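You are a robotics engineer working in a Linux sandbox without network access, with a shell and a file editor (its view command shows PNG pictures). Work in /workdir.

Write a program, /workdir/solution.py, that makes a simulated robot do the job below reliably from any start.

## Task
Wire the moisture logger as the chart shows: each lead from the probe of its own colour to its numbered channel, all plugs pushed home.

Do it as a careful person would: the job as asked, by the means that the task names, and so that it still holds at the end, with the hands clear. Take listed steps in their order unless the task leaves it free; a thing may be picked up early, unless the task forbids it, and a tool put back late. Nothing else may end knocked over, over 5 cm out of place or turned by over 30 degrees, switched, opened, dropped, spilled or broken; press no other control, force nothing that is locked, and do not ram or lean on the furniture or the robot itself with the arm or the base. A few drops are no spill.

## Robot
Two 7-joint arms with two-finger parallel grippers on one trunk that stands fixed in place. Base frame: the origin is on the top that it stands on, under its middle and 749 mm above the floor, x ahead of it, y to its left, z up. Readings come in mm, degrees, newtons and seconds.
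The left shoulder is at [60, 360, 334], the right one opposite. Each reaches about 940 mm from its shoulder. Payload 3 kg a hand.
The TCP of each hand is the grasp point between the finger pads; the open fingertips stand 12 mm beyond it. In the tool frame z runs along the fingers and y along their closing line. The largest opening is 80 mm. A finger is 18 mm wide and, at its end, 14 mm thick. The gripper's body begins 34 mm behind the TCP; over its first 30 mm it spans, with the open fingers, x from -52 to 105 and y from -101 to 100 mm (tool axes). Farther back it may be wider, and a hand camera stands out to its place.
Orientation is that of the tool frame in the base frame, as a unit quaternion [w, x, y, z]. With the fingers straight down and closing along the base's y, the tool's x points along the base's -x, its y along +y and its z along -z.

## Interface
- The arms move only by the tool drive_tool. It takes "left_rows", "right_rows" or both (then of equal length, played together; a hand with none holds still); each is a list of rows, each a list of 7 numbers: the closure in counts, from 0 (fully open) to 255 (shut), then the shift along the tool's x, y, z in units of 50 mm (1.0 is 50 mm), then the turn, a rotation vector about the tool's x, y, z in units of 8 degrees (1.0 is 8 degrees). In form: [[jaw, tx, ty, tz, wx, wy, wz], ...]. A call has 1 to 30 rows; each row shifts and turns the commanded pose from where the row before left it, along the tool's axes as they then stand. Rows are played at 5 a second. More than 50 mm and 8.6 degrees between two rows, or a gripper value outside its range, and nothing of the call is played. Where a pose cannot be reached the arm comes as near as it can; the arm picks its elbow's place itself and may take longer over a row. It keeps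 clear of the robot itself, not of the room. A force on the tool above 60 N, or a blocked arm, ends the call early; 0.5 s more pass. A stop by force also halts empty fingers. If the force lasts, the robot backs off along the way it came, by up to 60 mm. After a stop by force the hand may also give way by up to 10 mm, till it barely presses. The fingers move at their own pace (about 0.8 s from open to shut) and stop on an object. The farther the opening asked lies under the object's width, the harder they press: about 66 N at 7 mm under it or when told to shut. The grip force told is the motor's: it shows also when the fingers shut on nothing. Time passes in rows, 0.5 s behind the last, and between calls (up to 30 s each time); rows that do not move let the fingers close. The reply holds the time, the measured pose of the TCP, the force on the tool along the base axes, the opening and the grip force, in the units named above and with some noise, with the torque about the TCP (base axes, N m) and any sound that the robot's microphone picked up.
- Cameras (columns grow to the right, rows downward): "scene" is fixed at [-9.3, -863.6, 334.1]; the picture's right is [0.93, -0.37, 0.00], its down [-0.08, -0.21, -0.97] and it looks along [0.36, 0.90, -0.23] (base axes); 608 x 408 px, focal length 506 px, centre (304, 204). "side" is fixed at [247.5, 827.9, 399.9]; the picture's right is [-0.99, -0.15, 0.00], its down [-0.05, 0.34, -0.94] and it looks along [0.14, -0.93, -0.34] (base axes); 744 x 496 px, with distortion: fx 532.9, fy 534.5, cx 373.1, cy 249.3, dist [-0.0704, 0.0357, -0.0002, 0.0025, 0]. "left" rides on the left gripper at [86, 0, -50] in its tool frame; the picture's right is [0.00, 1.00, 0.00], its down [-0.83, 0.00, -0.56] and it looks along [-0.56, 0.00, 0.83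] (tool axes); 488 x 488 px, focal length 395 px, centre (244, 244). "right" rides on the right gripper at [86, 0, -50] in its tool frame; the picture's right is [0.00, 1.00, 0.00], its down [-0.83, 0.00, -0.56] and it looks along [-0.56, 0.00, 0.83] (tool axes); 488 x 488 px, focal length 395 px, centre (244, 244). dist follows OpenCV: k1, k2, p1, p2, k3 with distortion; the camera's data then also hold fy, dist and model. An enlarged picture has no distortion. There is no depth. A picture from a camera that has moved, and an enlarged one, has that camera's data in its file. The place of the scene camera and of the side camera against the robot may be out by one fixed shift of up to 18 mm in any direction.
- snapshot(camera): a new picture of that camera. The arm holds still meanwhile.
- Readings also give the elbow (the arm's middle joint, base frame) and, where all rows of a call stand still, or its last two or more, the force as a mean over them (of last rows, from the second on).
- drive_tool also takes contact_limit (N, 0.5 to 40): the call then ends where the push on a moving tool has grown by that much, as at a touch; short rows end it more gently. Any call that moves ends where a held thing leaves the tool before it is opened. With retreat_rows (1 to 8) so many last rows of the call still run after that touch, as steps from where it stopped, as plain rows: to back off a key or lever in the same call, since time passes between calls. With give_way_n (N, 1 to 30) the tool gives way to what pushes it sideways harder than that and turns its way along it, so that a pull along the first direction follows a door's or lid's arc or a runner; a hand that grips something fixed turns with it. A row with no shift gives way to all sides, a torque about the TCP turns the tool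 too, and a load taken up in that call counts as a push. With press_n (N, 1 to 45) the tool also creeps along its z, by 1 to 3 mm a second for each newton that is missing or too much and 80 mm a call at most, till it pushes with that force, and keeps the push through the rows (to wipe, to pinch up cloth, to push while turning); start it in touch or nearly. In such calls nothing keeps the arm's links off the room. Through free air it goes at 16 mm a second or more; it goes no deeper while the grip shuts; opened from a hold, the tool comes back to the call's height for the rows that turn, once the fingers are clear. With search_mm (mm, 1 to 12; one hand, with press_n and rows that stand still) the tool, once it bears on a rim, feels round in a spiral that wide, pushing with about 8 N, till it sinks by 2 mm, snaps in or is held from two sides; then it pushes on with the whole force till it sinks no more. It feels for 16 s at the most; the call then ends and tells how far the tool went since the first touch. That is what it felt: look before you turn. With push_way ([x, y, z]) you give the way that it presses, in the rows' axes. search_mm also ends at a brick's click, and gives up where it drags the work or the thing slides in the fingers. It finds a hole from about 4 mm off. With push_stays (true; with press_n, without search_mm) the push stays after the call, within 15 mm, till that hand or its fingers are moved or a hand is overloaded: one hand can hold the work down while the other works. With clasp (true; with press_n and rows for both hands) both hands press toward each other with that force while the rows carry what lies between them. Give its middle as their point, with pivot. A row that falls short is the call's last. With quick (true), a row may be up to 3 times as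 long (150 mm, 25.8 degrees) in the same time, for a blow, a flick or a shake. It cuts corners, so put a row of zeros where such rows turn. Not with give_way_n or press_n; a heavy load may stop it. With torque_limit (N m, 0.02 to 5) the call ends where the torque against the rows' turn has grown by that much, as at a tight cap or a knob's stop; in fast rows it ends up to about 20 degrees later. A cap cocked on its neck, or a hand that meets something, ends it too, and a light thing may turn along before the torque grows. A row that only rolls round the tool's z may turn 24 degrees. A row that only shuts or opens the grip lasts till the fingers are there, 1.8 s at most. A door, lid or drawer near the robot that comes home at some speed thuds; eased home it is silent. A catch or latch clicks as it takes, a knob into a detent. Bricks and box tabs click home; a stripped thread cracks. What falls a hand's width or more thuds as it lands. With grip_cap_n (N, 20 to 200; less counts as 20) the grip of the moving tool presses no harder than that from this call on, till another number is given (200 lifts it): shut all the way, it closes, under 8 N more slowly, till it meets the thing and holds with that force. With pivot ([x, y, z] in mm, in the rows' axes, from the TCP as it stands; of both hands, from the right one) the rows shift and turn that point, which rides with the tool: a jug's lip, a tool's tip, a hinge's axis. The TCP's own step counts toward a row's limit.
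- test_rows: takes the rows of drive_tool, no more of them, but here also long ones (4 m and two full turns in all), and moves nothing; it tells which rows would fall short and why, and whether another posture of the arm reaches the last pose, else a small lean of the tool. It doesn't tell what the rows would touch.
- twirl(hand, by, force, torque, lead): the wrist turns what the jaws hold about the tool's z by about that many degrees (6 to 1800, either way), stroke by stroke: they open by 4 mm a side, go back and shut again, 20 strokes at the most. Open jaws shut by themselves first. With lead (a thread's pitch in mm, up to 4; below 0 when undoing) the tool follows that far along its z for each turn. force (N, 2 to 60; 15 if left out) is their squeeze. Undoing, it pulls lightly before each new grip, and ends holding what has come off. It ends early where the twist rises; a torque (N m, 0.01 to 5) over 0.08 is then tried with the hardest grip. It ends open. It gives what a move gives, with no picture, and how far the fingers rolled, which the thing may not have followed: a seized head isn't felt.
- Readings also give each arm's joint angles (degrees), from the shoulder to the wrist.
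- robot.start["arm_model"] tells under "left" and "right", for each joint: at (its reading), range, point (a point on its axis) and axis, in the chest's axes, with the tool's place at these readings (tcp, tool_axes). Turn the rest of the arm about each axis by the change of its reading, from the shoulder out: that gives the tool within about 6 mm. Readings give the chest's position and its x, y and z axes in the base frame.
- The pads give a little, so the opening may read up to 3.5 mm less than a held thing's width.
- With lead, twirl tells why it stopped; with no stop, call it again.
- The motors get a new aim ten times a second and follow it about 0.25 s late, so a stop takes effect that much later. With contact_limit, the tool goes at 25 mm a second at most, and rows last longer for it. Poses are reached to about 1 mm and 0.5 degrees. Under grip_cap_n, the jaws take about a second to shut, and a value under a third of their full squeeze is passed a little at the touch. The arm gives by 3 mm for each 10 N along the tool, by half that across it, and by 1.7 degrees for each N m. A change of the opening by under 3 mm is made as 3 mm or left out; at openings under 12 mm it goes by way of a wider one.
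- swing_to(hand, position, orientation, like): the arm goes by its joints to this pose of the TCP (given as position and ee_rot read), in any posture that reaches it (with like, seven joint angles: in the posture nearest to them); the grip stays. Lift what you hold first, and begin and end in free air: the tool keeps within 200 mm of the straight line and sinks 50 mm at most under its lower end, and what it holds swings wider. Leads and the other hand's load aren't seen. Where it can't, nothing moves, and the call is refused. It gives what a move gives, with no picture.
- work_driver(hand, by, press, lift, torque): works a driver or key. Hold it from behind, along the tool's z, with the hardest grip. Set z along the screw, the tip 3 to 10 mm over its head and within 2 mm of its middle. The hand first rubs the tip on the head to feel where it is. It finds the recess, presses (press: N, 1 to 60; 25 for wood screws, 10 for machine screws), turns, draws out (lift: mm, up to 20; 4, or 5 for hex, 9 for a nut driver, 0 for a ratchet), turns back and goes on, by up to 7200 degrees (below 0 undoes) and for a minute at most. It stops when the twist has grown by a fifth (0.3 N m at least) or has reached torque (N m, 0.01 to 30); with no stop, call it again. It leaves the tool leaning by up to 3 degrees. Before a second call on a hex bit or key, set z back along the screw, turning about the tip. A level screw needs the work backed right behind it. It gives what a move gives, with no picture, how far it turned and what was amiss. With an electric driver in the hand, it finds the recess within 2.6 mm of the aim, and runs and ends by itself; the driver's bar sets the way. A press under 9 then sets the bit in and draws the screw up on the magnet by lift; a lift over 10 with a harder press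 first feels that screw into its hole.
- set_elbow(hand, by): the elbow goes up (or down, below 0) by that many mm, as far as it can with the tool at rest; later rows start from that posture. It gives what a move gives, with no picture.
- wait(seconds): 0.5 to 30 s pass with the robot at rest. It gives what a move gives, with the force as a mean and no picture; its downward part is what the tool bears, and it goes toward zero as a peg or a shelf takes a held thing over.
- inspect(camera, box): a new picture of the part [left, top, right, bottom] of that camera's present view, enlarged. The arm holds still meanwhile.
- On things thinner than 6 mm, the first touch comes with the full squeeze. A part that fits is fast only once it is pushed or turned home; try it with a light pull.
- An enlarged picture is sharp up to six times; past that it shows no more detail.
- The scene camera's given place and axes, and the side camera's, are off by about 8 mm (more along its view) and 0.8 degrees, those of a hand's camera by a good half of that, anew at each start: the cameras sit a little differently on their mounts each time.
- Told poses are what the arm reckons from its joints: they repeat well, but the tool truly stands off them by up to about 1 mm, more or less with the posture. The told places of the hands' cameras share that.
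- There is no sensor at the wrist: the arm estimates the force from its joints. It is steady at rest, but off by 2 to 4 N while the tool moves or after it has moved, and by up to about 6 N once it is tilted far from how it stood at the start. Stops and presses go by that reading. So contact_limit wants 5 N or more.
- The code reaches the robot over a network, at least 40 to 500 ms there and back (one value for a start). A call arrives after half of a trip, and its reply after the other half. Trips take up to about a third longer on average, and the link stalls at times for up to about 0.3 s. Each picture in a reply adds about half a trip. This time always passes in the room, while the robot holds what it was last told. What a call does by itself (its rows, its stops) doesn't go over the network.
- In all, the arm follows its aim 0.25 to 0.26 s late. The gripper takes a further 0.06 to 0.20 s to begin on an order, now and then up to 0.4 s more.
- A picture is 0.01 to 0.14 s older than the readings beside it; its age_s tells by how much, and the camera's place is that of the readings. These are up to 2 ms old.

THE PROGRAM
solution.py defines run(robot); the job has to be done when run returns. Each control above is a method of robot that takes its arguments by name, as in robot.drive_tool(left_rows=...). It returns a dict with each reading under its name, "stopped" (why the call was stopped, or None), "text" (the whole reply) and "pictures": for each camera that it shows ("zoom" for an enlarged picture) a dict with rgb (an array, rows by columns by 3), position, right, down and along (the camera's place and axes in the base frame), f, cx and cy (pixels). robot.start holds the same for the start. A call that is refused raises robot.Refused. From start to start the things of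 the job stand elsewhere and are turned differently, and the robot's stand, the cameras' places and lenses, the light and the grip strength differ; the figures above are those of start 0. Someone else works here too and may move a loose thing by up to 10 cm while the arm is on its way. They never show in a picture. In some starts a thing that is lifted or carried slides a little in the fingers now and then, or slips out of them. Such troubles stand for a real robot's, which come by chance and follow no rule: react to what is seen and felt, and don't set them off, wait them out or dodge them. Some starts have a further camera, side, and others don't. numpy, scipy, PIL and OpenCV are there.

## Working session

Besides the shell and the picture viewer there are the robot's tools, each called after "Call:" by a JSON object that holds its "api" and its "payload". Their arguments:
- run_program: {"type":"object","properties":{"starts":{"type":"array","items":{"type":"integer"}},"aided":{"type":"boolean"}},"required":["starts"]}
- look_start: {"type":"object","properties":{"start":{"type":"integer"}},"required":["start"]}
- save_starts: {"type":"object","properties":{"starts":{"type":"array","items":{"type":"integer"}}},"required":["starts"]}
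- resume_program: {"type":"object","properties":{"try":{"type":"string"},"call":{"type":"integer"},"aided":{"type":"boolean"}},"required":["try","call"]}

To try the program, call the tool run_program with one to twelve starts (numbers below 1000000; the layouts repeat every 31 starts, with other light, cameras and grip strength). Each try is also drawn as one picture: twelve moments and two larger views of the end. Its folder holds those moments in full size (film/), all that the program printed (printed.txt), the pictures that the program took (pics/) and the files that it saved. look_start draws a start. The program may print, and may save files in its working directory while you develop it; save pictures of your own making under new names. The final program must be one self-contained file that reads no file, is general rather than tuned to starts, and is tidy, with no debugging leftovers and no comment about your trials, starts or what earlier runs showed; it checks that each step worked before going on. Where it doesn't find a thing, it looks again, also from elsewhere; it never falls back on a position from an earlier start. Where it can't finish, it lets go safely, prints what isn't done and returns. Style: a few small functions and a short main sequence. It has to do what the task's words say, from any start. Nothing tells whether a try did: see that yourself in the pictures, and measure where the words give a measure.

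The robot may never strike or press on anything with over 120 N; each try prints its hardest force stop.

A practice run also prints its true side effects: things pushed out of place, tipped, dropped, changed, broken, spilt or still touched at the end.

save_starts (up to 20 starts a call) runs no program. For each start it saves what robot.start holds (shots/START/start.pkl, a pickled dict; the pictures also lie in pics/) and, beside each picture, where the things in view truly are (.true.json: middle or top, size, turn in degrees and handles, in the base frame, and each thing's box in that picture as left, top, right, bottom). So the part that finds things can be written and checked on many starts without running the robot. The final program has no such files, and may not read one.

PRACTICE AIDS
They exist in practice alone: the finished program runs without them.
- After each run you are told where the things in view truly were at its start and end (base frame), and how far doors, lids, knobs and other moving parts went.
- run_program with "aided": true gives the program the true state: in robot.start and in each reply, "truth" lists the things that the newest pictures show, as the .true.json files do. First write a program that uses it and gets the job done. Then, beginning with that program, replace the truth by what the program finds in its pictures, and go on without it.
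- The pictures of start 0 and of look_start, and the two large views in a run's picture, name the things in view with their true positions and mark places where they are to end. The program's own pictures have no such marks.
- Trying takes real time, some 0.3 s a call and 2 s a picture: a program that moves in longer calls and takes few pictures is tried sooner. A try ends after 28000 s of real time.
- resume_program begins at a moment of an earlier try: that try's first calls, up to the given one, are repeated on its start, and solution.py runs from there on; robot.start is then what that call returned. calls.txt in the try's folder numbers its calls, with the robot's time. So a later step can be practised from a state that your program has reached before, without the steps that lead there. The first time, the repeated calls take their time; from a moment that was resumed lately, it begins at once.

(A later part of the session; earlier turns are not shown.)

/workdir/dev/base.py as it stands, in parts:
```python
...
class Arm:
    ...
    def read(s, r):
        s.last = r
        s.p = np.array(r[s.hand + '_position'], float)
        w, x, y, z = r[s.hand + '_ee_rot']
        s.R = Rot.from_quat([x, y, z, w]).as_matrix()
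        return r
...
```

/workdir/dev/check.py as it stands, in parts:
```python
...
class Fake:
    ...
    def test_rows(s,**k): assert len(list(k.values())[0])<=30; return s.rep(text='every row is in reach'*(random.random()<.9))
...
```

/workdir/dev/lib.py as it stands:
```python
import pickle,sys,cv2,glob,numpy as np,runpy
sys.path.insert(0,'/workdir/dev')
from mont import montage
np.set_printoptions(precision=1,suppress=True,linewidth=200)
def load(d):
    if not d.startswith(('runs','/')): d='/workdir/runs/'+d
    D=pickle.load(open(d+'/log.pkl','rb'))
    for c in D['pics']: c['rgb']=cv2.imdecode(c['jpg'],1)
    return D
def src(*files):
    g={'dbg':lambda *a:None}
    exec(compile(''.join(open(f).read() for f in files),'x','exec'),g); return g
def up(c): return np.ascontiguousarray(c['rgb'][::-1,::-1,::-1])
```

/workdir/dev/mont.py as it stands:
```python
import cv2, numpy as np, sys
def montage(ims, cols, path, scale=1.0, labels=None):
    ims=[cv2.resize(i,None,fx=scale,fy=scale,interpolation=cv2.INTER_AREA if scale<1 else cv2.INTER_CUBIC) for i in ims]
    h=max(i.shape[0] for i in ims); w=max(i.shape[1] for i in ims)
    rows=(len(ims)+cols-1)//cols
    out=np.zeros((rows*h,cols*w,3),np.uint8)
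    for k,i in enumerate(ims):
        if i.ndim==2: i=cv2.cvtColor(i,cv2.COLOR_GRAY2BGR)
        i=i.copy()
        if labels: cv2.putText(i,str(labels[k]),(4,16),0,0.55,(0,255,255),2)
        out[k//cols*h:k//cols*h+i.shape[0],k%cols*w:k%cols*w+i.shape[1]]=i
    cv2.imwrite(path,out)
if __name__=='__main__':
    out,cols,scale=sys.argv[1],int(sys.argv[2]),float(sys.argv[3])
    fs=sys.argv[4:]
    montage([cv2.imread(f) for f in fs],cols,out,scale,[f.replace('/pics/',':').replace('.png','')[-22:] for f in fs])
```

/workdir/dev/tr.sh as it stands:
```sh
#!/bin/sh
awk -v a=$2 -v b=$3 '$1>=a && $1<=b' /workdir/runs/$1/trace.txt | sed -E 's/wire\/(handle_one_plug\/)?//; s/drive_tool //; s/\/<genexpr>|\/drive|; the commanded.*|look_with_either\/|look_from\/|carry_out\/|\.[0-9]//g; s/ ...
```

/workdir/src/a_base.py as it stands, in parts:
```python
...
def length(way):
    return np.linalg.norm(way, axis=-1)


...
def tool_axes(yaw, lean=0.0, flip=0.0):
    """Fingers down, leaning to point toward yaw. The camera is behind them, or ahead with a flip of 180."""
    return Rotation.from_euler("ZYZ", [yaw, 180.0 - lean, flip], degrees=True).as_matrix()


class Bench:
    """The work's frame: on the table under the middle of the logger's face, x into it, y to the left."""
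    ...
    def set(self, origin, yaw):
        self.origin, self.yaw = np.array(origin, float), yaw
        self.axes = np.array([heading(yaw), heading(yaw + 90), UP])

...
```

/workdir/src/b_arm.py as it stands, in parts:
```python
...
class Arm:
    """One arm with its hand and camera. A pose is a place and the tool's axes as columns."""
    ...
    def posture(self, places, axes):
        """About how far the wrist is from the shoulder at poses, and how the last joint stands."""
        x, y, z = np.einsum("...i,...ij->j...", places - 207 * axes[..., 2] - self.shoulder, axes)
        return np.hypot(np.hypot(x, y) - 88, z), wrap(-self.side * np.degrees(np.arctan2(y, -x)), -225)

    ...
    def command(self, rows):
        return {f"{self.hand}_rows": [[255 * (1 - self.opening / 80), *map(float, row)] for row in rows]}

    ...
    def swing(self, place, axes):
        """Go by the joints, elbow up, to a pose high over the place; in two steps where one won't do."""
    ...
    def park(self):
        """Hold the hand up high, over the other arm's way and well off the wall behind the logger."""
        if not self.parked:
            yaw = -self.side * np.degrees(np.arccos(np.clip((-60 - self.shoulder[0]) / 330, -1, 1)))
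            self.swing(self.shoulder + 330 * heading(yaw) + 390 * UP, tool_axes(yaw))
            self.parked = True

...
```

View /workdir/v/a.png

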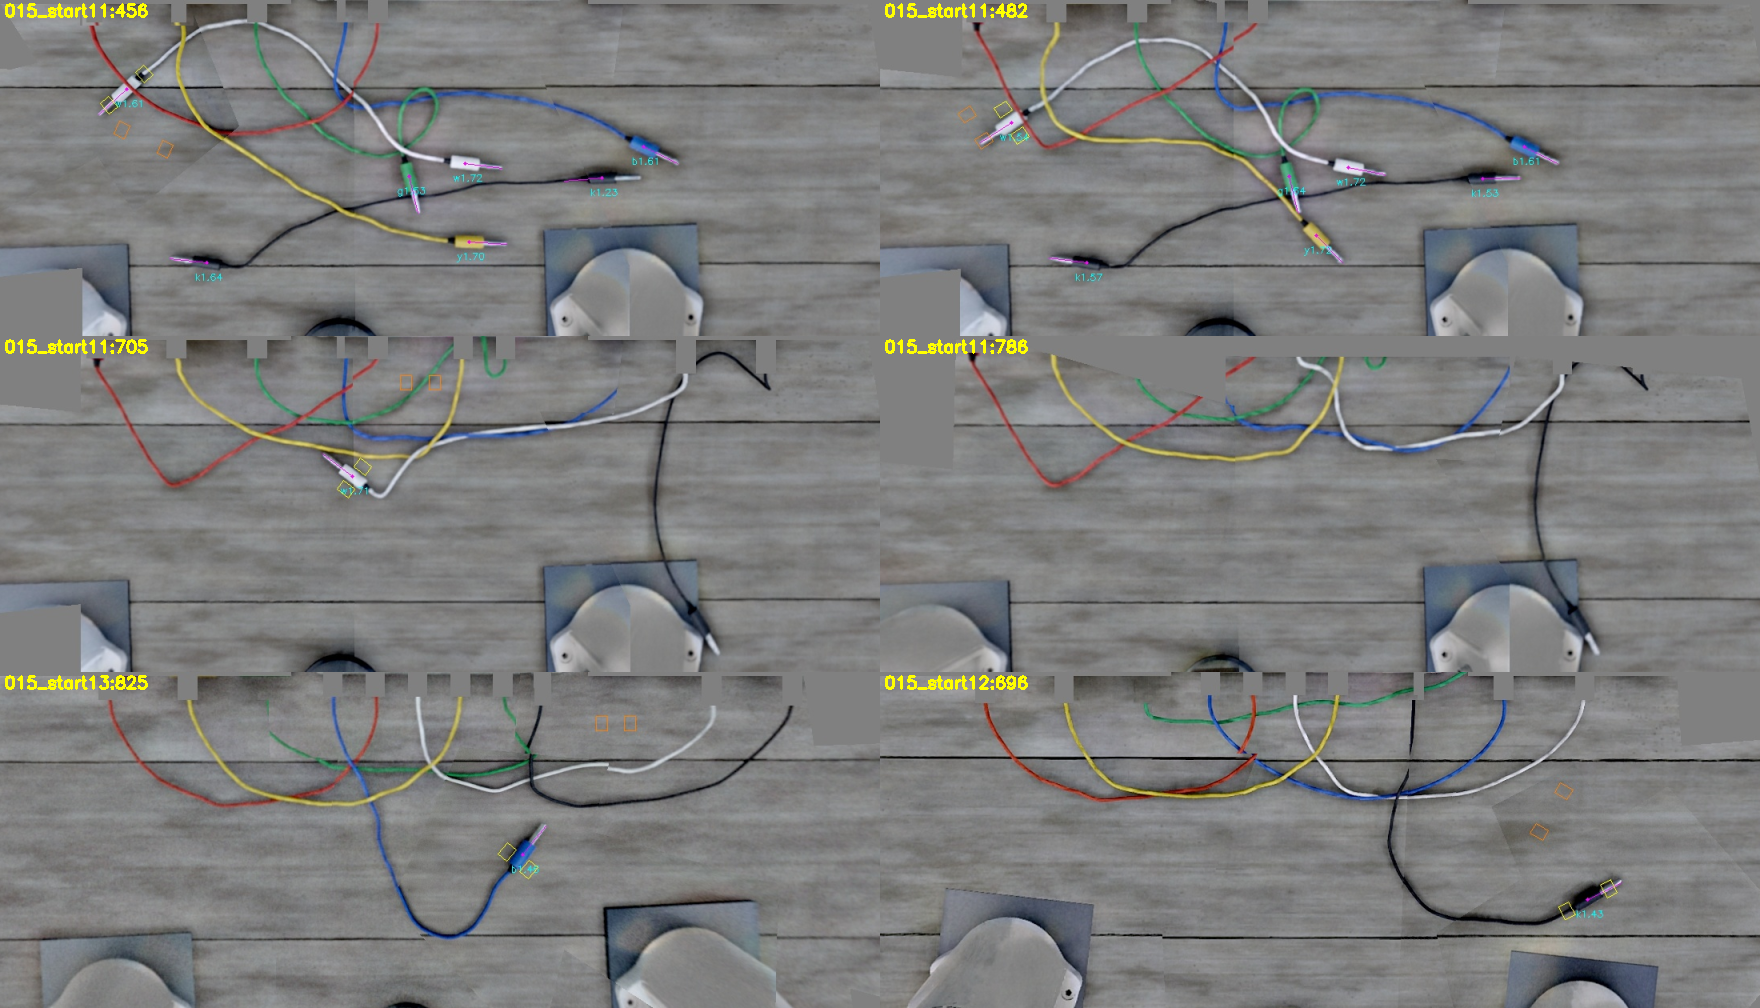

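```bash
cd /workdir && cat > dev/nr.py <<'E'
import sys,glob,re
for f in sorted(glob.glob(f'/workdir/runs/{sys.argv[1]}/out.txt'),key=lambda f:int(re.search(r'start(\d+)',f)[1])):
    txt=open(f).read(); tr={int(l.split()[0]):l for l in open(f.replace('out.txt','trace.txt')) if l[0].isdigit()}; seen=set()
    sh=re.search(r'(\[[-\d. ]+\] \[[-\d. ]+\])\n',txt)
    for m in re.finditer(r'close \d+ \d+ (.*) cost \S+ (.*) sock.*\n\[(\d+) .*NOT READY',txt):
        l=tr[int(m[3])].strip(); j=re.search(r'joint=(\S+)',tr[int(m[3])-1]); key=re.sub(r'\(.*\)|lean \S+','',m[1])
        if key in seen: continue
        if not seen: print('start',re.search(r'start(\d+)',f)[1],sh and sh[1])
        seen.add(key)
        print(' ',m[3],re.sub('BY_|lean |flip ','',m[1]),m[2],re.sub(r'\.\d','',j[1]) if j else '',re.sub(r'.*(can_move|swing_once)','',l)[:int(sys.argv[2])])
E
python3 dev/nr.py '015_*' 150
```

```text
start 1 [-499.1  -59.8] [  23.7 -554.9]
  530 blue (-278,-238,-149) ENDS  right 0 180 -> (-280,-170) [84,-25,2,144,0,61,11]   right hand would fall short: row 1, 2, 3, 4, 5, 6, 7, 8, 9, 10 (row 1: the arm would meet the robot's body; short by 43.0 mm and 0.0 degrees; anothe
  532 blue (-278,-238,-149) ENDS  right 0 0 -> (-280,-170) [84,-25,2,144,1,61,11]   right hand would fall short: row 1, 2, 3, 4, 5, 6, 7, 8, 9, 10 (row 1: the arm would meet the robot's body; short by 43.0 mm and 0.0 degrees; anothe
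  894 blue (-304,0,-70) SIDES  right 0 0 -> (-253,18) [43,17,22,96,-7,67,-174]   right hand would fall short: row 2, 3, 4 (row 2: the arm would meet the robot's body; short by 100.0 mm and 0.0 degrees; another posture of the arm 
  896 blue (-304,0,-70) SIDES  right 0 180 -> (-257,15) [62,15,1,97,-0,67,0]   right hand would fall short: row 2, 3, 4 (row 2: the arm would meet the robot's body; short by 97.0 mm and 0.0 degrees; another posture of the arm r
start 2 [-446.4  436.2] [-419.  -283.3]
  754 blue (-227,-251,-86) ENDS  left 0 0 -> (-145,-230) [61,16,4,96,-1,67,67]   left hand would fall short: row 2, 3, 4 (row 2: the arm would meet the robot's body; short by 86.0 mm and 0.0 degrees; another posture of the arm re
start 4 [-461.3  334.7] [-377.1 -380.3]
  118 green (-130,-351,-86) ENDS  left 0 0 -> (-175,-350) [67,16,-1,97,0,67,62]   left hand would fall short: row 8, 9, 10 (row 8: the arm would meet the robot's body; short by 4.0 mm and 0.0 degrees; no clear posture reaches the 
  226 white (-144,-369,-74) ENDS  left 0 0 -> (-175,-320) [68,16,-1,97,0,67,75]   left hand would fall short: row 10 (row 10: the arm would meet the robot's body; short by 68.0 mm and 0.0 degrees; no clear posture reaches the last
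  279 white (-177,-365,-85) SIDES  left 0 180 -> (-123,-326) [66,16,0,97,-0,67,-24]   left hand would fall short: row 2, 3, 4 (row 2: the arm would meet the robot's body; short by 102.0 mm and 0.0 degrees; another posture of the arm r
  281 white (-177,-365,-85) SIDES  left 0 0 -> (-123,-326) [39,18,30,97,-10,67,-198]   left hand would fall short: row 2, 3, 4 (row 2: the arm would meet the robot's body; short by 102.0 mm and 0.0 degrees; another posture of the arm r
  300 yellow (-317,204,142) ENDS  right 34 180 -> (-271,162) [68,-15,-1,146,-36,21,-127]   right hand would fall short: row 2, 3, 4, 5, 6, 7, 8, 9, 10 (row 2: the arm would meet the robot's body; short by 98.0 mm and 0.0 degrees; another p
start 6 [-412.8  396.9] [-431.8 -322.9]
  386 black (-282,171,100) CORD 105 right 0 0 -> (-369,43) [66,-21,1,140,0,60,-33]   right hand would fall short: row 10 (row 10: the arm would meet the robot's body; short by 7.0 mm and 0.0 degrees; no clear posture reaches the last
start 8 [-419.  385.] [-479.2 -332.5]
  530 black (-312,-193,-118) FIRM  right 16 180 -> (-65,-401) [47,-33,1,148,-4,80,-17]   right hand would fall short: row 8 (row 8: joint 1 at its end (1 is at the shoulder); short by 18.0 mm and 9.0 degrees; another posture of the arm r
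start 9 [-423.   422.1] [-400.  -297.5]
  642 yellow (-297,285,108) ENDS  right 18 0 -> (-265,220) [56,2,5,113,12,77,-138]   right hand would fall short: row 2, 3, 4 (row 2: the arm would meet the robot's body; short by 86.0 mm and 0.0 degrees; another posture of the arm r
  682 yellow (-297,285,107) FIRM  right 16 0 -> (-59,310) [63,39,12,108,10,42,48] 682 1231.6 drive_tool right wire/handle_one_plug/get_ready/approach/swing/rise/move/<genexpr>/drive posit=[181.6,217.8,36.4] ft_fo=[0.6,-0.1,-0.6] gri
  718 yellow (-297,285,107) SIDES  right 16 0 -> (-250,280) [63,39,12,108,10,42,48] 718 1260.1 drive_tool right wire/handle_one_plug/get_ready/approach/swing/rise/move/<genexpr>/drive posit=[181.7,217.8,36.4] ft_fo=[0.7,0.0,-0.7] grip
  726 yellow (-297,285,107) SIDES  right 0 180 -> (-250,280) [63,39,12,108,10,42,48] 726 1267.6 drive_tool right wire/handle_one_plug/get_ready/approach/swing/rise/move/<genexpr>/drive posit=[181.6,217.8,36.3] ft_fo=[0.7,0.0,-0.6] grip
  755 yellow (-297,285,109) ENDS  left 34 180 -> (-295,220) [54,-26,-16,143,14,88,36]   left hand would fall short: row 1, 2, 3, 4, 5, 6, 7, 8, 9, 10 (row 1: the arm would meet the other arm; short by 227.0 mm and 0.0 degrees; no clear 
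  759 yellow (-297,285,109) SIDES  left 34 180 -> (-295,220)   REFUSED it found no way there; nothing moved
  777 white (-133,184,86) SIDES  left 0 180 -> (-190,100) [40,-30,0,148,0,62,-54]   left hand would fall short: row 1, 2, 3, 4, 5, 6, 7, 8, 9, 10 (row 1: the arm would meet the other arm; short by 126.0 mm and 0.0 degrees; no clear 
  779 white (-133,184,86) SIDES  left 0 0 -> (-190,100) [40,-30,0,148,0,62,-54]   left hand would fall short: row 1, 2, 3, 4, 5, 6, 7, 8, 9, 10 (row 1: the arm would meet the other arm; short by 126.0 mm and 0.0 degrees; no clear 
  784 white (-133,184,86) SIDES  right 0 0 -> (-190,100) [63,39,12,108,10,42,48] 784 1308.6 drive_tool right wire/handle_one_plug/get_ready/approach/swing/rise/move/<genexpr>/drive posit=[181.6,217.9,36.3] ft_fo=[0.8,0.0,-0.6] grip
  812 blue (-165,154,107) ENDS  right 0 0 -> (-160,70) [71,34,3,109,18,47,44] 812 1330.3 drive_tool right wire/handle_one_plug/get_ready/approach/swing/rise/move/<genexpr>/drive posit=[181.4,217.9,69.4] ft_fo=[1.0,-0.1,-1.2] gri
  816 blue (-165,154,107) ENDS  right 0 180 -> (-160,70) [71,33,3,109,18,47,44] 816 1334.3 drive_tool right wire/handle_one_plug/get_ready/approach/swing/rise/move/<genexpr>/drive posit=[180.9,217.9,78.6] ft_fo=[1.0,0.0,-0.2] grip
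start 10 [-497.   -50.3] [   2.3 -569.1]
  200 green (-47,-392,-111) ENDS  left 34 180 -> (-130,-410) [79,-26,-11,157,-23,15,-156]   left hand would fall short: row 5, 6, 7, 8, 9, 10 (row 5: the arm would meet the robot's body; short by 2.0 mm and 4.0 degrees; no clear posture rea
  202 green (-47,-392,-111) ENDS  left 18 0 -> (-135,-413) [71,-23,0,148,-3,37,9]   left hand would fall short: row 8, 9, 10 (row 8: the arm would meet the robot's body; short by 8.0 mm and 17.0 degrees; another posture of the arm r
  247 black (-178,-375,-82) FIRM  left 8 0 -> (-65,-396) [85,-29,0,149,6,54,-43]   left hand would fall short: row 1, 2, 3, 4, 5, 6, 7, 8, 9, 10 (row 1: the arm would meet the robot's body; short by 43.0 mm and 0.0 degrees; another
  250 black (-178,-375,-82) FIRM  right 8 180 -> (-65,-396) [84,-39,1,153,5,73,29]   right hand would fall short: row 2, 3, 4, 5, 6, 7, 8 (row 2: the arm would meet the robot's body; short by 106.0 mm and 0.0 degrees; another posture
  253 black (-178,-375,-82) SIDES  left 0 0 -> (-160,-320) [88,-26,1,144,0,61,-37]   left hand would fall short: row 1, 2, 3, 4, 5, 6, 7, 8, 9, 10 (row 1: the arm would meet the robot's body; short by 64.0 mm and 0.0 degrees; another
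  351 black (-177,-374,-82) ENDS  left 0 0 -> (-175,-320) [86,-26,2,144,1,61,51]   left hand would fall short: row 1, 2, 3, 4, 5, 6, 7, 8, 9, 10 (row 1: the arm would meet the robot's body; short by 86.0 mm and 0.0 degrees; no clea
  353 black (-177,-374,-82) ENDS  left 0 180 -> (-175,-320) [89,-25,0,144,-0,61,-127]   left hand would fall short: row 1, 2, 3, 4, 5, 6, 7, 8, 9, 10 (row 1: the arm would meet the robot's body; short by 54.0 mm and 0.0 degrees; another
  506 black (-169,-419,-59) FIRM  left 16 180 -> (-59,-395) [88,-45,1,147,1,78,-1]  REFUSED it found no way there; nothing moved
  529 black (-167,-420,-59) SIDES  left 0 180 -> (-145,-380) [83,-46,1,149,1,76,-1]  REFUSED it found no way there; nothing moved
  549 black (-168,-419,-59) CORD 45 left 0 0 -> (-185,-359) [70,-45,1,150,1,75,-0]  REFUSED it found no way there; nothing moved
  551 black (-168,-419,-59) CORD 60 left 0 0 -> (-183,-351) [88,-25,2,144,1,61,-12]   left hand would fall short: row 1, 2, 3, 4, 5, 6, 7, 8, 9, 10 (row 1: the arm would meet the robot's body; short by 203.0 mm and 0.0 degrees; anothe
  554 black (-168,-419,-59) CORD 45 left 0 180 -> (-185,-359) [89,-46,1,152,1,73,-1]  REFUSED it found no way there; nothing moved
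  839 black (-178,-262,-37) CORD 45 right 0 180 -> (-263,-218) [77,-26,1,145,0,61,-24]   right hand would fall short: row 2, 10 (row 2: the arm would meet the robot's body; short by 9.0 mm and 0.0 degrees; no clear posture reaches the la
  841 black (-178,-262,-37) CORD 60 right 0 180 -> (-277,-213) [76,-24,3,142,1,61,-16]   right hand would fall short: row 2, 10 (row 2: the arm would meet the robot's body; short by 9.0 mm and 0.0 degrees; no clear posture reaches the la
  843 black (-178,-262,-37) SIDES  right 16 180 -> (-220,-230) [77,-24,1,141,-5,78,-18]   right hand would fall short: row 2, 10 (row 2: the arm would meet the robot's body; short by 11.0 mm and 0.0 degrees; no clear posture reaches the l
  859 green (-49,-388,-110) ENDS  right 34 180 -> (-145,-350) [59,-27,14,144,-16,87,-40]   right hand would fall short: row 4, 6, 9, 10 (row 4: the arm would meet the robot's body; short by 100.0 mm and 0.0 degrees; another posture of the 
  881 black (-177,-263,-37) ENDS  right 0 0 -> (-220,-230) [74,-35,2,151,1,63,65]   right hand would fall short: row 10 (row 10: the arm would meet the robot's body; short by 7.0 mm and 0.0 degrees; no clear posture reaches the last
  910 black (-221,-235,-30) SIDES  right 0 0 -> (-250,-200) [77,-25,2,144,0,61,-27]   right hand would fall short: row 2 (row 2: the arm would meet the robot's body; short by 15.0 mm and 0.0 degrees; another posture of the arm reaches
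start 11 [-407.3  485.9] [-383.8 -233.7]
  575 white (-173,-51,-138) FIRM  right 8 180 -> (-59,-310) [38,-38,0,152,0,74,-1]   right hand would fall short: row 10 (row 10: joint 4 at its end (1 is at the shoulder); short by 36.0 mm and 0.0 degrees; another posture of the arm
start 13 [-428.4  404.8] [-390.2 -314.2]
  435 black (-263,303,84) ENDS  right 0 0 -> (-271,251) [58,7,6,107,-1,64,74]   right hand would fall short: row 2, 3, 4 (row 2: the arm would meet the robot's body; short by 86.0 mm and 0.0 degrees; another posture of the arm r
```

```bash
cd /workdir && ls runs/015_start10 runs/015_start10/film | grep -v map_ | head -40; ls shots/10/pics; sh dev/tr.sh 015_start9 664 683 300; cat dev/layouts.py; python3 dev/layouts.py 2>&1 | head -40
```

```text
runs/015_start10:
calls.txt
film
film.png
log.pkl
out.txt
pics
printed.txt
solution.py
trace.txt

runs/015_start10/film:
00_0s.png
01_48s.png
02_100s.png
03_161s.png
04_270s.png
05_452s.png
06_696s.png
07_871s.png
08_1082s.png
09_1334s.png
10_1655s.png
11_1934s.png
000_left.json
000_left.png
000_left.true.json
000_right.json
000_right.png
000_right.true.json
000_scene.json
000_scene.png
000_scene.true.json
000_side.json
000_side.png
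000_side.true.json
664 1218 right survey/look/swing/rise/move posit=[181,217,36] ft_fo=[0,0,-0] grip_=79 joint=[63,39,12,108,10,42,48] right hand out of reach, approached as far as the arm can: row 1 (row 1: the arm would meet the robot's body; short by 15 mm and 0 degrees) 
665 1218 right survey/look/set_fingers posit=[181,217,36] ft_fo=[0,0,-0] grip_=79 joint=[63,39,12,108,10,42,48] 
666 1218 snapshot None survey/look/look_from  pic 131
667 1219 right survey/look/swing/rise/move posit=[181,217,36] ft_fo=[0,0,-0] grip_=79 joint=[63,39,12,108,10,42,48] right hand out of reach, approached as far as the arm can: row 1 (row 1: the arm would meet the robot's body; short by 44 mm and 0 degrees) 
668 1220 right survey/look/swing/rise/move posit=[181,217,36] ft_fo=[0,0,-0] grip_=79 joint=[63,39,12,108,10,42,48] right hand out of reach, approached as far as the arm can: row 1 (row 1: the arm would meet the robot's body; short by 15 mm and 0 degrees) 
669 1221 right survey/look/swing/rise/move posit=[181,217,36] ft_fo=[0,0,-0] grip_=79 joint=[63,39,12,108,10,42,48] right hand out of reach, approached as far as the arm can: row 1 (row 1: the arm would meet the robot's body; short by 15 mm and 0 degrees) 
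670 1222 right survey/look/swing/rise/move posit=[181,217,36] ft_fo=[0,0,-0] grip_=79 joint=[63,39,12,108,10,42,48] right hand out of reach, approached as far as the arm can: row 1 (row 1: the arm would meet the robot's body; short by 15 mm and 0 degrees) 
671 1223 right survey/look/set_fingers posit=[181,217,36] ft_fo=[0,-0,-0] grip_=79 joint=[63,39,12,108,10,42,48] 
672 1223 snapshot None survey/look/look_from  pic 132
673 1224 right look/swing/rise/move posit=[181,217,36] ft_fo=[0,0,-0] grip_=79 joint=[63,39,12,108,10,42,48] right hand out of reach, approached as far as the arm can: row 1 (row 1: the arm would meet the robot's body; short by 44 mm and 0 degrees) 
674 1225 right look/swing/rise/move posit=[181,217,36] ft_fo=[0,0,-0] grip_=79 joint=[63,39,12,108,10,42,48] right hand out of reach, approached as far as the arm can: row 1 (row 1: the arm would meet the robot's body; short by 15 mm and 0 degrees) 
675 1226 right look/swing/rise/move posit=[181,217,36] ft_fo=[0,0,-0] grip_=79 joint=[63,39,12,108,10,42,48] right hand out of reach, approached as far as the arm can: row 1 (row 1: the arm would meet the robot's body; short by 15 mm and 0 degrees) 
676 1226 right look/swing/rise/move posit=[181,217,36] ft_fo=[0,0,-0] grip_=79 joint=[63,39,12,108,10,42,48] right hand out of reach, approached as far as the arm can: row 1 (row 1: the arm would meet the robot's body; short by 15 mm and 0 degrees) 
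677 1227 right look/set_fingers posit=[181,217,36] ft_fo=[0,0,-0] grip_=79 joint=[63,39,12,108,10,42,48] 
678 1227 snapshot None look/look_from  pic 133
679 1229 right get_ready/approach/swing/rise/move posit=[181,217,36] ft_fo=[0,0,-0] grip_=79 joint=[63,39,12,108,10,42,48] right hand out of reach, approached as far as the arm can: row 1 (row 1: the arm would meet the robot's body; short by 44 mm and 0 degrees) 
680 1230 right get_ready/approach/swing/rise/move posit=[181,217,36] ft_fo=[0,0,-0] grip_=79 joint=[63,39,12,108,10,42,48] right hand out of reach, approached as far as the arm can: row 1 (row 1: the arm would meet the robot's body; short by 15 mm and 0 degrees) 
681 1230 right get_ready/approach/swing/rise/move posit=[181,217,36] ft_fo=[0,0,-0] grip_=79 joint=[63,39,12,108,10,42,48] right hand out of reach, approached as far as the arm can: row 1 (row 1: the arm would meet the robot's body; short by 15 mm and 0 degrees) 
682 1231 right get_ready/approach/swing/rise/move posit=[181,217,36] ft_fo=[0,-0,-0] grip_=79 joint=[63,39,12,108,10,42,48] right hand out of reach, approached as far as the arm can: row 1 (row 1: the arm would meet the robot's body; short by 15 mm and 0 degrees) 
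683 1233 right get_ready/approach/swing/rise/move posit=[181,217,36] ft_fo=[0,0,-0] grip_=21 joint=[63,39,12,108,10,42,48] right hand out of reach, approached as far as the arm can: row 1 (row 1: the arm would meet the robot's body; short by 44 mm and 0 degrees) 
from lib import *
import json
globals().update(src('src/a_base.py'))
def layout(s):
    th={}
    for f in glob.glob(f'shots/{s}/pics/*.true.json'):
        for t in json.load(open(f))['things']:
            th[(t['name'],tuple(t.get('centre',t.get('top',[]))))]=t
    return list(th.values())
if __name__=='__main__':
    for t in layout(0):
        if 'plug' not in t['name'] and 'lead' not in t['name']: print({k:v for k,v in t.items() if k!='box'})
    print([sum('plug' in t['name'] for t in layout(s)) for s in range(31)])
[10, 10, 10, 10, 10, 10, 10, 10, 10, 10, 10, 10, 10, 10, 10, 10, 10, 10, 10, 10, 10, 10, 10, 10, 10, 10, 10, 10, 10, 10, 10]
```

```bash
cd /workdir && cat > /tmp/a.py <<'E'
import sys; sys.path.insert(0,'/workdir/dev')
from lib import *
ims=[cv2.resize(cv2.imread(f),(640,428)) for f in ('shots/10/pics/000_scene.png','shots/10/pics/000_side.png','runs/015_start10/film/07_871s.png','shots/0/pics/000_scene.png','shots/0/pics/000_side.png',sorted(glob.glob('runs/015_start9/film/*'))[9])]
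montage(ims,3,'v/a.png',1)
E
python3 /tmp/a.py; sh dev/tr.sh 015_start9 642 660 250
```

```text
642 1192 test_rows right get_ready/can_move  right hand would fall short: row 2, 3, 4 (row 2: the arm would meet the robot's body; short by 86 mm and 0 degrees; another posture of the arm reaches the last pose)
643 1197 swing_to right get_ready/approach/swing/swing_once posit=[268,117,334] ft_fo=[0,0,1] grip_=79 joint=[56,2,5,113,12,77,41] 
644 1197 test_rows right get_ready/can_move  every row is in reach
645 1200 right take/move posit=[181,218,89] ft_fo=[-1,0,0] grip_=44 joint=[60,33,15,110,9,47,50] 
646 1203 right take/move posit=[182,218,30] ft_fo=[-0,-0,2] grip_=44 joint=[61,40,14,108,8,42,49] 
647 1204 right take/move posit=[183,219,18] ft_fo=[0,-0,5] grip_=44 joint=[61,41,14,108,8,41,50] 
648 1205 right take/set_fingers posit=[183,218,18] ft_fo=[0,-1,7] grip_=32 joint=[61,41,14,108,8,41,50] 
649 1205 snapshot None take/dbg_snap  pic 128
650 1207 right lay_down/move posit=[181,218,28] ft_fo=[-0,1,0] grip_=32 joint=[61,40,14,108,8,42,49] right hand out of reach, approached as far as the arm can: row 1 (row 1: the arm would meet the robot's body; short by 21 mm and 0 degrees) 
651 1208 right lay_down/move posit=[181,218,19] ft_fo=[0,0,1] grip_=32 joint=[61,41,14,108,8,41,49] 
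652 1208 snapshot None lay_down/dbg_snap  pic 129
653 1209 right let_go/set_fingers posit=[181,218,19] ft_fo=[1,0,1] grip_=46 joint=[61,41,14,108,8,41,49] 
654 1210 right let_go/move posit=[181,217,36] ft_fo=[0,0,-0] grip_=46 joint=[63,39,12,108,10,42,48] right hand out of reach, approached as far as the arm can: row 2 (row 2: the arm would meet the robot's body; short by 17 mm and 0 degrees) 
655 1211 right survey/look/swing/rise/move posit=[181,217,36] ft_fo=[0,0,-0] grip_=46 joint=[63,39,12,108,10,42,48] right hand out of reach, approached as far as the arm can: row 1 (row 1: the arm would meet the robot's body; short by 44 mm and 0 deg
656 1212 right survey/look/swing/rise/move posit=[181,217,36] ft_fo=[0,0,-0] grip_=46 joint=[63,39,12,108,10,42,48] right hand out of reach, approached as far as the arm can: row 1 (row 1: the arm would meet the robot's body; short by 15 mm and 0 deg
657 1213 right survey/look/swing/rise/move posit=[181,217,36] ft_fo=[0,0,-0] grip_=46 joint=[63,39,12,108,10,42,48] right hand out of reach, approached as far as the arm can: row 1 (row 1: the arm would meet the robot's body; short by 15 mm and 0 deg
658 1213 right survey/look/swing/rise/move posit=[181,217,36] ft_fo=[0,0,-0] grip_=46 joint=[63,39,12,108,10,42,48] right hand out of reach, approached as far as the arm can: row 1 (row 1: the arm would meet the robot's body; short by 15 mm and 0 deg
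659 1214 right survey/look/set_fingers posit=[181,217,36] ft_fo=[0,0,-0] grip_=79 joint=[63,39,12,108,10,42,48] 
660 1214 snapshot None survey/look/look_from  pic 130
```

View /workdir/v/a.png

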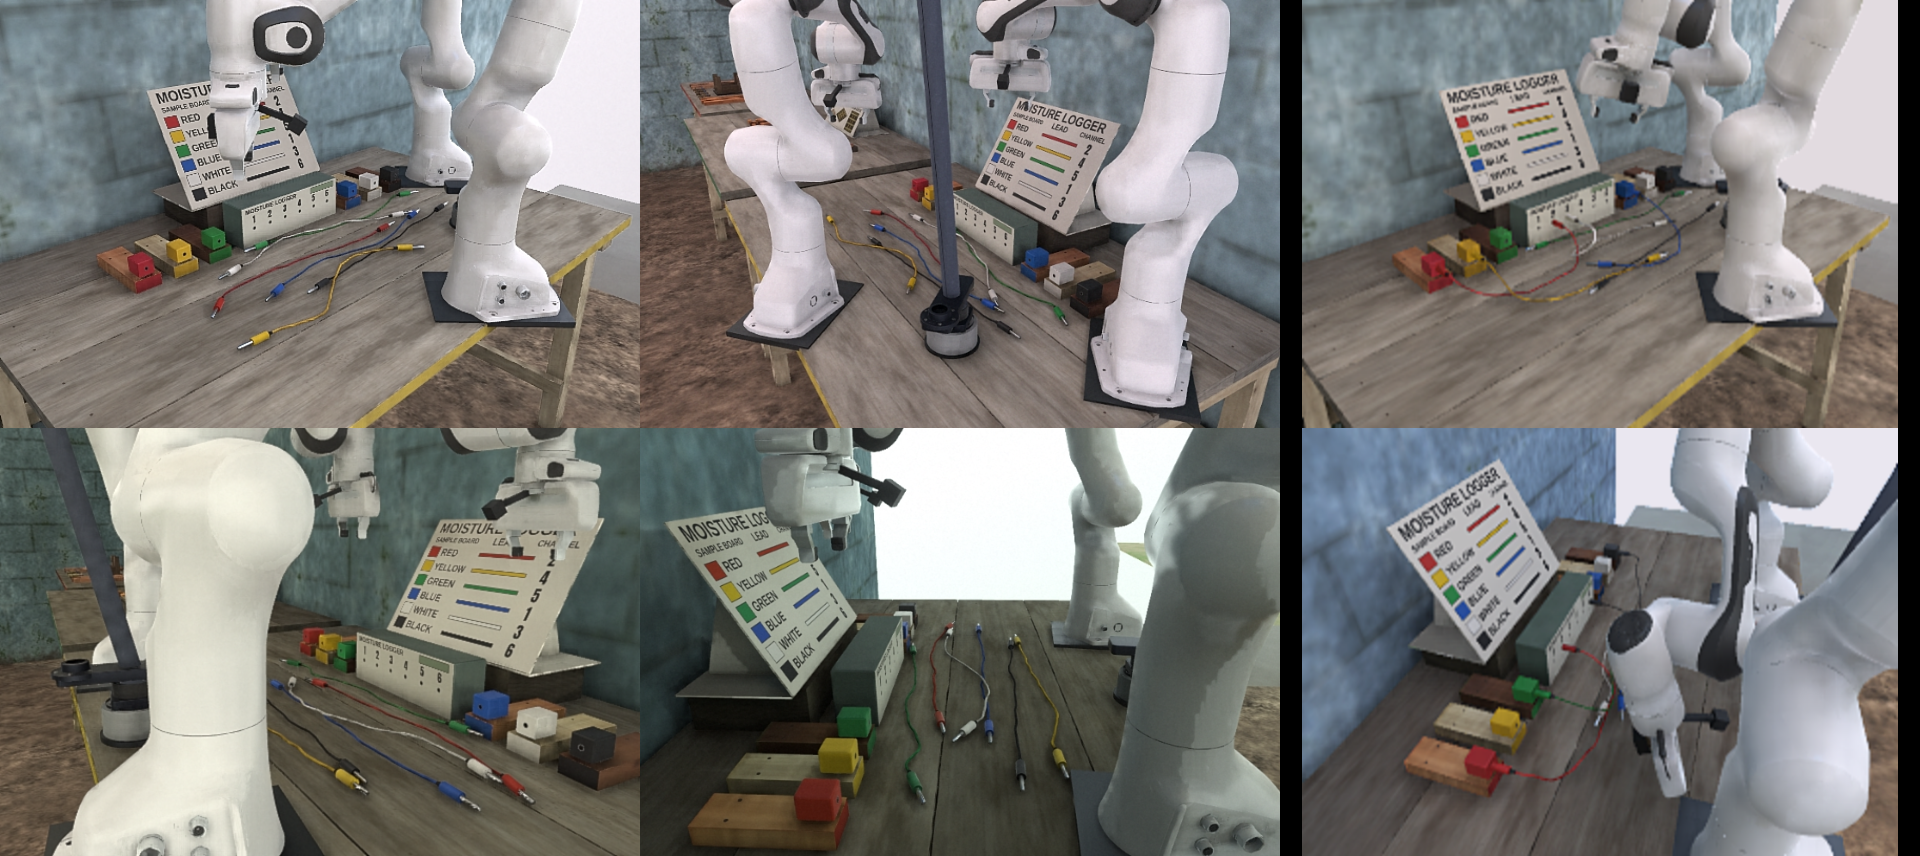

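```bash
cd /workdir && cat > /tmp/mk.py <<'E'
import pickle
keys=[pickle.load(open(f'shots/{s}/start.pkl','rb'))['right_position'] for s in (0,2,3,4)]
print(keys)
open('solution.py','w').write(open('src/a_base.py').read()+open('src/b_arm.py').read()+'''
import pickle
def run(robot):
    k=int(np.argmin(length(np.array(%r)-robot.start["right_position"])))
    bench=Bench((450,0,0)); L,R=Arm(robot,"left",bench),Arm(robot,"right",bench); L.other,R.other=R,L
    L.park(); bench.set((0,0,0),0); R.swing(np.array([400.,-100,340]),tool_axes(30)); out=[]
    z,lean=((8,0),(92,0),(340,0),(20,30))[k]
    for y in range(-450,451,75):
        for yaw in range(0,360,45):
            for flip in (0,180) if lean else (0,):
                A=tool_axes(yaw,lean,flip); a=np.array([420.-max(0,y-250)*0.5,y,z]); b=np.array([0.,y,z])
                if abs(R.posture(np.array([250.,y,z]),A)[1]+45)>(90 if lean else 150): continue
                turn=R.posture(R.place,tool_axes(yaw+flip))[1]-R.posture(R.place,R.axes)[1]
                poses=[(R.place,tool_axes(30-turn/2)),(R.place,A),(a,A)]
                rows=R.rows(poses+[(b,A)],900,170)
                out.append((z,lean,y,yaw,flip,len(rows),robot.test_rows(**R.command(rows))["text"]))
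    pickle.dump(out,open("body.pkl","wb"))
'''%keys)
E
python3 /tmp/mk.py
```

```text
[[648.6, -143.8, 281.2], [524.6, -265.4, 340.3], [433.7, -322.8, 369.9], [533.7, -184.8, 379.3]]
```

Call:
{"api": "run_program", "payload": {"starts": [0,2,3,4], "aided": true}}

```text
start 0: the program ran to its end; ended at 20 s after 88 calls; force stops 0; side effects: none; picture: runs/016_start0/film.png
truly, at the start (base frame, mm): red lead middle [427.0, -109.0, -6.0]; red plug middle [367.0, 151.0, -2.0], turned -161.0 degrees; red plug middle [438.0, -373.0, -2.0], turned -9.0 degrees; yellow lead middle [198.0, -20.0, -6.0]; yellow plug middle [170.0, 243.0, -2.0], turned -171.0 degrees; yellow plug middle [249.0, -283.0, -2.0], turned 11.0 degrees; green lead middle [435.0, 76.0, -6.0]; green plug middle [367.0, 328.0, -2.0], turned -151.0 degrees; green plug middle [497.0, -183.0, -2.0], turned 17.0 degrees; blue lead middle [318.0, -96.0, -6.0]; blue plug middle [282.0, 169.0, -2.0], turned -172.0 degrees; blue plug middle [357.0, -361.0, -2.0], turned 8.0 degrees; white lead middle [352.0, -72.0, -4.0]; white plug middle [322.0, 176.0, -2.0], turned -24.0 degrees; white plug middle [429.0, -319.0, -2.0], turned -179.0 degrees; black lead middle [247.0, 12.0, -6.0]
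truly, at the end (base frame, mm): red lead middle [427.0, -109.0, -6.0]; red plug middle [367.0, 151.0, -2.0], turned -161.0 degrees; red plug middle [438.0, -373.0, -2.0], turned -9.0 degrees; yellow lead middle [198.0, -20.0, -6.0]; yellow plug middle [170.0, 243.0, -2.0], turned -171.0 degrees; yellow plug middle [249.0, -283.0, -2.0], turned 11.0 degrees; green lead middle [435.0, 76.0, -6.0]; green plug middle [367.0, 328.0, -2.0], turned -151.0 degrees; green plug middle [497.0, -183.0, -2.0], turned 17.0 degrees; blue lead middle [318.0, -96.0, -6.0]; blue plug middle [282.0, 169.0, -2.0], turned -172.0 degrees; blue plug middle [357.0, -361.0, -2.0], turned 8.0 degrees; white lead middle [352.0, -72.0, -4.0]; white plug middle [322.0, 176.0, -2.0], turned -24.0 degrees; white plug middle [429.0, -319.0, -2.0], turned -179.0 degrees; black lead middle [247.0, 12.0, -6.0]

start 2: the program ran to its end; ended at 20 s after 86 calls; force stops 0; side effects: none; picture: runs/016_start2/film.png
truly, at the start (base frame, mm): red lead middle [357.0, -48.0, -2.0]; red plug middle [341.0, 214.0, 3.0], turned -171.0 degrees; red plug middle [322.0, -308.0, 3.0], turned -3.0 degrees; yellow lead middle [178.0, -40.0, -2.0]; yellow plug middle [171.0, 183.0, 3.0], turned 142.0 degrees; yellow plug middle [179.0, -264.0, 3.0], turned -49.0 degrees; green lead middle [460.0, -44.0, -2.0]; green plug middle [449.0, 221.0, 3.0], turned 177.0 degrees; green plug middle [425.0, -305.0, 3.0], turned -22.0 degrees; blue lead middle [310.0, -72.0, -2.0]; blue plug middle [307.0, 185.0, 3.0], turned -163.0 degrees; blue plug middle [260.0, -329.0, 3.0], turned -4.0 degrees; white lead middle [426.0, -87.0, -1.0]; white plug middle [404.0, 157.0, 3.0], turned 29.0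 degrees; white plug middle [389.0, -346.0, 3.0], turned -176.0 degrees; black lead middle [242.0, -194.0, -2.0]
truly, at the end (base frame, mm): red lead middle [357.0, -48.0, -2.0]; red plug middle [341.0, 214.0, 3.0], turned -171.0 degrees; red plug middle [322.0, -308.0, 3.0], turned -3.0 degrees; yellow lead middle [178.0, -40.0, -2.0]; yellow plug middle [171.0, 183.0, 3.0], turned 142.0 degrees; yellow plug middle [179.0, -264.0, 3.0], turned -49.0 degrees; green lead middle [460.0, -44.0, -2.0]; green plug middle [449.0, 221.0, 3.0], turned 177.0 degrees; green plug middle [425.0, -305.0, 3.0], turned -22.0 degrees; blue lead middle [310.0, -72.0, -2.0]; blue plug middle [307.0, 185.0, 3.0], turned -163.0 degrees; blue plug middle [260.0, -329.0, 3.0], turned -4.0 degrees; white lead middle [426.0, -87.0, -1.0]; white plug middle [404.0, 157.0, 3.0], turned 29.0 degrees; white plug middle [389.0, -346.0, 3.0], turned -176.0 degrees; black lead middle [242.0, -194.0, -2.0]

start 3: the program ran to its end; ended at 17 s after 86 calls; force stops 0; side effects: none; picture: runs/016_start3/film.png
truly, at the start (base frame, mm): red lead middle [438.0, -6.0, 3.0]; red plug middle [411.0, 250.0, 6.0], turned -12.0 degrees; red plug middle [482.0, -264.0, 6.0], turned 176.0 degrees; yellow lead middle [266.0, -222.0, 2.0]; yellow plug middle [266.0, 45.0, 6.0], turned -178.0 degrees; yellow plug middle [242.0, -488.0, 6.0], turned -11.0 degrees; green lead middle [406.0, -157.0, 2.0]; green plug middle [429.0, 105.0, 6.0], turned 164.0 degrees; green plug middle [369.0, -417.0, 6.0], turned -20.0 degrees; blue lead middle [312.0, -54.0, 2.0]; blue plug middle [338.0, 208.0, 6.0], turned -21.0 degrees; blue plug middle [301.0, -317.0, 6.0], turned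 -180.0 degrees; white lead middle [412.0, -158.0, 2.0]; white plug middle [359.0, 104.0, 6.0], turned -170.0 degrees; white plug middle [466.0, -413.0, 6.0], turned -4.0 degrees; black lead middle [231.0, -17.0, 2.0]
truly, at the end (base frame, mm): red lead middle [438.0, -6.0, 3.0]; red plug middle [411.0, 250.0, 6.0], turned -12.0 degrees; red plug middle [482.0, -264.0, 6.0], turned 176.0 degrees; yellow lead middle [266.0, -222.0, 2.0]; yellow plug middle [266.0, 45.0, 6.0], turned -178.0 degrees; yellow plug middle [242.0, -488.0, 6.0], turned -11.0 degrees; green lead middle [406.0, -157.0, 2.0]; green plug middle [429.0, 105.0, 6.0], turned 164.0 degrees; green plug middle [369.0, -417.0, 6.0], turned -20.0 degrees; blue lead middle [312.0, -54.0, 2.0]; blue plug middle [338.0, 208.0, 6.0], turned -21.0 degrees; blue plug middle [301.0, -317.0, 6.0], turned -180.0 degrees; white lead middle [412.0, -158.0, 2.0]; white plug middle [359.0, 104.0, 6.0], turned -170.0 degrees; white plug middle [466.0, -413.0, 6.0], turned -4.0 degrees; black lead middle [231.0, -17.0, 2.0]

start 4: the program ran to its end; ended at 9 s after 106 calls; force stops 0; side effects: none; picture: runs/016_start4/film.png
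truly, at the start (base frame, mm): red lead middle [310.0, -32.0, -3.0]; red plug middle [293.0, 229.0, 1.0], turned 7.0 degrees; red plug middle [294.0, -297.0, 0.0], turned -178.0 degrees; yellow lead middle [222.0, -31.0, -4.0]; yellow plug middle [186.0, 218.0, 0.0], turned -136.0 degrees; yellow plug middle [160.0, -289.0, 0.0], turned -19.0 degrees; green lead middle [410.0, -28.0, -4.0]; green plug middle [384.0, 225.0, 0.0], turned 170.0 degrees; green plug middle [411.0, -287.0, 0.0], turned -3.0 degrees; blue lead middle [315.0, -35.0, -1.0]; blue plug middle [313.0, 225.0, 0.0], turned -174.0 degrees; blue plug middle [236.0, -285.0, 0.0], turned -21.0 degrees; white lead middle [346.0, 63.0, -4.0]; white plug middle [365.0, 330.0, 0.0], turned -4.0 degrees; white plug middle [324.0, -204.0, 0.0], turned 175.0 degrees; black lead middle [243.0, -70.0, -4.0]
truly, at the end (base frame, mm): red lead middle [310.0, -32.0, -3.0]; red plug middle [293.0, 229.0, 1.0], turned 7.0 degrees; red plug middle [294.0, -297.0, 0.0], turned -178.0 degrees; yellow lead middle [222.0, -31.0, -4.0]; yellow plug middle [186.0, 218.0, 0.0], turned -136.0 degrees; yellow plug middle [160.0, -289.0, 0.0], turned -19.0 degrees; green lead middle [410.0, -28.0, -4.0]; green plug middle [384.0, 225.0, 0.0], turned 170.0 degrees; green plug middle [411.0, -287.0, 0.0], turned -3.0 degrees; blue lead middle [315.0, -35.0, -1.0]; blue plug middle [313.0, 225.0, 0.0], turned -174.0 degrees; blue plug middle [236.0, -285.0, 0.0], turned -21.0 degrees; white lead middle [346.0, 63.0, -4.0]; white plug middle [365.0, 330.0, 0.0], turned -4.0 degrees; white plug middle [324.0, -204.0, 0.0], turned 175.0 degrees; black lead middle [243.0, -70.0, -4.0]
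```

```bash
cd /workdir && cat > /tmp/a.py <<'E'
import pickle,re,collections
for s in (0,2,3,4):
    D=pickle.load(open(f'runs/016_start{s}/body.pkl','rb')); print('z,lean',D[0][:2]); T=collections.defaultdict(list)
    for z,lean,y,yaw,flip,n,t in D:
        m=re.search(r'\(row (\d+): (.*?); short by ([\d.]+)',t)
        if not m: r='ok'
        else:
            why='B' if 'body' in m[2] else 'O' if 'other' in m[2] else re.sub(r'joint (\d).*',r'j\1',m[2])[:12]
            r=('%.0f'%float(m[3]) if int(m[1])==n else '?')+why
        T[y].append(f"{yaw}{'f' if flip else ''}:{r}")
    for y in T: print(y,*T[y])
E
python3 /tmp/a.py
```

```text
z,lean (8, 0)
-450 0:225B 45:254j4 90:222B 135:182B 270:225B 315:254j4
-375 0:274j4 45:238B 90:274j4 135:234B 180:234B 270:264B 315:236B
-300 0:265j4 45:265j4 90:265j4 135:245B 180:229B 315:265j4
-225 0:182B 45:228B 90:174B 135:223j4 180:175B 225:195B 315:216B
-150 0:28B 45:ok 90:ok 135:ok 180:28B 225:ok 315:ok
-75 0:73B 45:130B 90:42B 135:48B 180:73B 225:130B 315:120B
0 0:143B 45:101B 90:152B 135:104B 180:88B 225:101B
75 0:82B 45:139B 90:47B 135:152B 180:80B 225:45B
150 0:69B 45:45B 90:47B 135:47B 180:45B 225:47B
225 0:175B 45:219B 90:141B 135:146B 180:182B 225:216B
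300 0:262B 45:244B 90:255B 135:207B 180:207B 225:245B
375 0:271B 45:257O 90:264O 135:244B 180:223B 225:223B 270:?B
450 0:?the arm is s 45:?the arm is s 90:?the arm is s 135:?the arm is s 180:?the arm is s 225:?the arm is s 270:?B
z,lean (92, 0)
-450 0:298j4 45:298j4 90:299j4 135:299j4 270:299j4 315:298j4
-375 0:314j4 45:314j4 90:314j4 135:314j4 180:343B 270:314j4 315:314j4
-300 0:307j4 45:308j4 90:308j4 135:309j4 180:338B 315:308j4
-225 0:276j4 45:276j4 90:276j4 135:276j4 180:276j4 225:326j4 315:276j4
-150 0:204j4 45:204j4 90:204j4 135:204j4 180:204j4 225:246B 315:204j4
-75 0:36B 45:86B 90:ok 135:ok 180:35B 225:86B 315:90B
0 0:115B 45:60B 90:112B 135:61B 180:63B 225:60B
75 0:47B 45:93B 90:45B 135:93B 180:35B 225:45B
150 0:47B 45:45B 90:44B 135:35B 180:35B 225:35B
225 0:174B 45:216B 90:152O 135:152O 180:176B 225:216O
300 0:253B 45:250O 90:256O 135:210B 180:208B 225:247B
375 0:264O 45:246O 90:271O 135:246O 180:246O 225:246O 270:?B
450 0:?the arm is s 45:?the arm is s 90:?the arm is s 135:?the arm is s 180:?the arm is s 225:?the arm is s 270:?B
z,lean (340, 0)
-450 0:137B 45:175B 90:152B 135:127j2 270:150B 315:169B
-375 0:187B 45:181B 90:220B 135:172j2 180:171j2 270:209B 315:190B
-300 0:178B 45:163j2 90:185B 135:187B 180:163j2 315:193B
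-225 0:101B 45:ok 90:ok 135:ok 180:92B 225:ok 315:104B
-150 0:ok 45:ok 90:ok 135:ok 180:ok 225:ok 315:ok
-75 0:ok 45:31B 90:ok 135:ok 180:ok 225:31B 315:35B
0 0:60B 45:ok 90:57B 135:ok 180:9B 225:ok
75 0:ok 45:35B 90:ok 135:35B 180:ok 225:ok
150 0:130O 45:160O 90:12B 135:45O 180:130O 225:160O
225 0:197O 45:203O 90:206O 135:162O 180:160O 225:203O
300 0:214O 45:193O 90:222O 135:193O 180:174O 225:194O
375 0:?the arm is s 45:?the arm is s 90:?the arm is s 135:?the arm is s 180:?the arm is s 225:?the arm is s 270:?B
450 0:?the arm is s 45:?the arm is s 90:?the arm is s 135:?the arm is s 180:?the arm is s 225:?the arm is s 270:?B
z,lean (20, 30)
-450 0:266j1 45:252B 90f:169B 135f:190B 180f:172B 225f:225B 270f:268B 315f:257j4
-375 0:300j4 45:276B 90:257B 135f:217B 180f:222B 225f:229j4 270f:264B 315f:264B
-300 0f:276j4 45:264B 90:267B 135f:225B 180f:213B 225f:216j4 270f:239B 315f:273B
-225 0f:219B 45:247j4 90:235B 135:213B 180f:152B 225f:159j4 270f:150B 315f:217B
-150 0f:ok 45:125B 90:147B 135:131B 180f:ok 225f:ok 270f:25B 315f:ok
-75 0f:109B 45:136B 90:60j1 135:12B 180f:57B 225f:104B 270f:130B 315f:118B
0 0f:156B 45:133B 90:141B 135:86B 180:57B 225f:86B 270f:141B 315f:134B
75 0f:102B 45:222B 90:130B 135:104B 180:57B 225f:12B 270f:20B 315f:137B
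150 0f:124B 45:179B 90:69B 135:ok 180:ok 225f:130B 270f:133B 315f:124B
225 0f:241B 45:217B 90:ok 135:82B 180:152B 225f:211B 270f:233B 315f:244B
300 0f:276B 45:273B 90:239O 135:177O 180:177B 225f:?the arm is s 270f:?the arm is s 315f:272O
375 0f:324B 45:263B 90:275O 135:212O 180:?the arm is s 225f:?the arm is s 270f:?the arm is s 315f:?the arm is s
450 0f:?B 45:319B 90:297O 135:?the arm is s 180:?the arm is s 225f:?the arm is s 270f:?the arm is s 315f:?the arm is s
```

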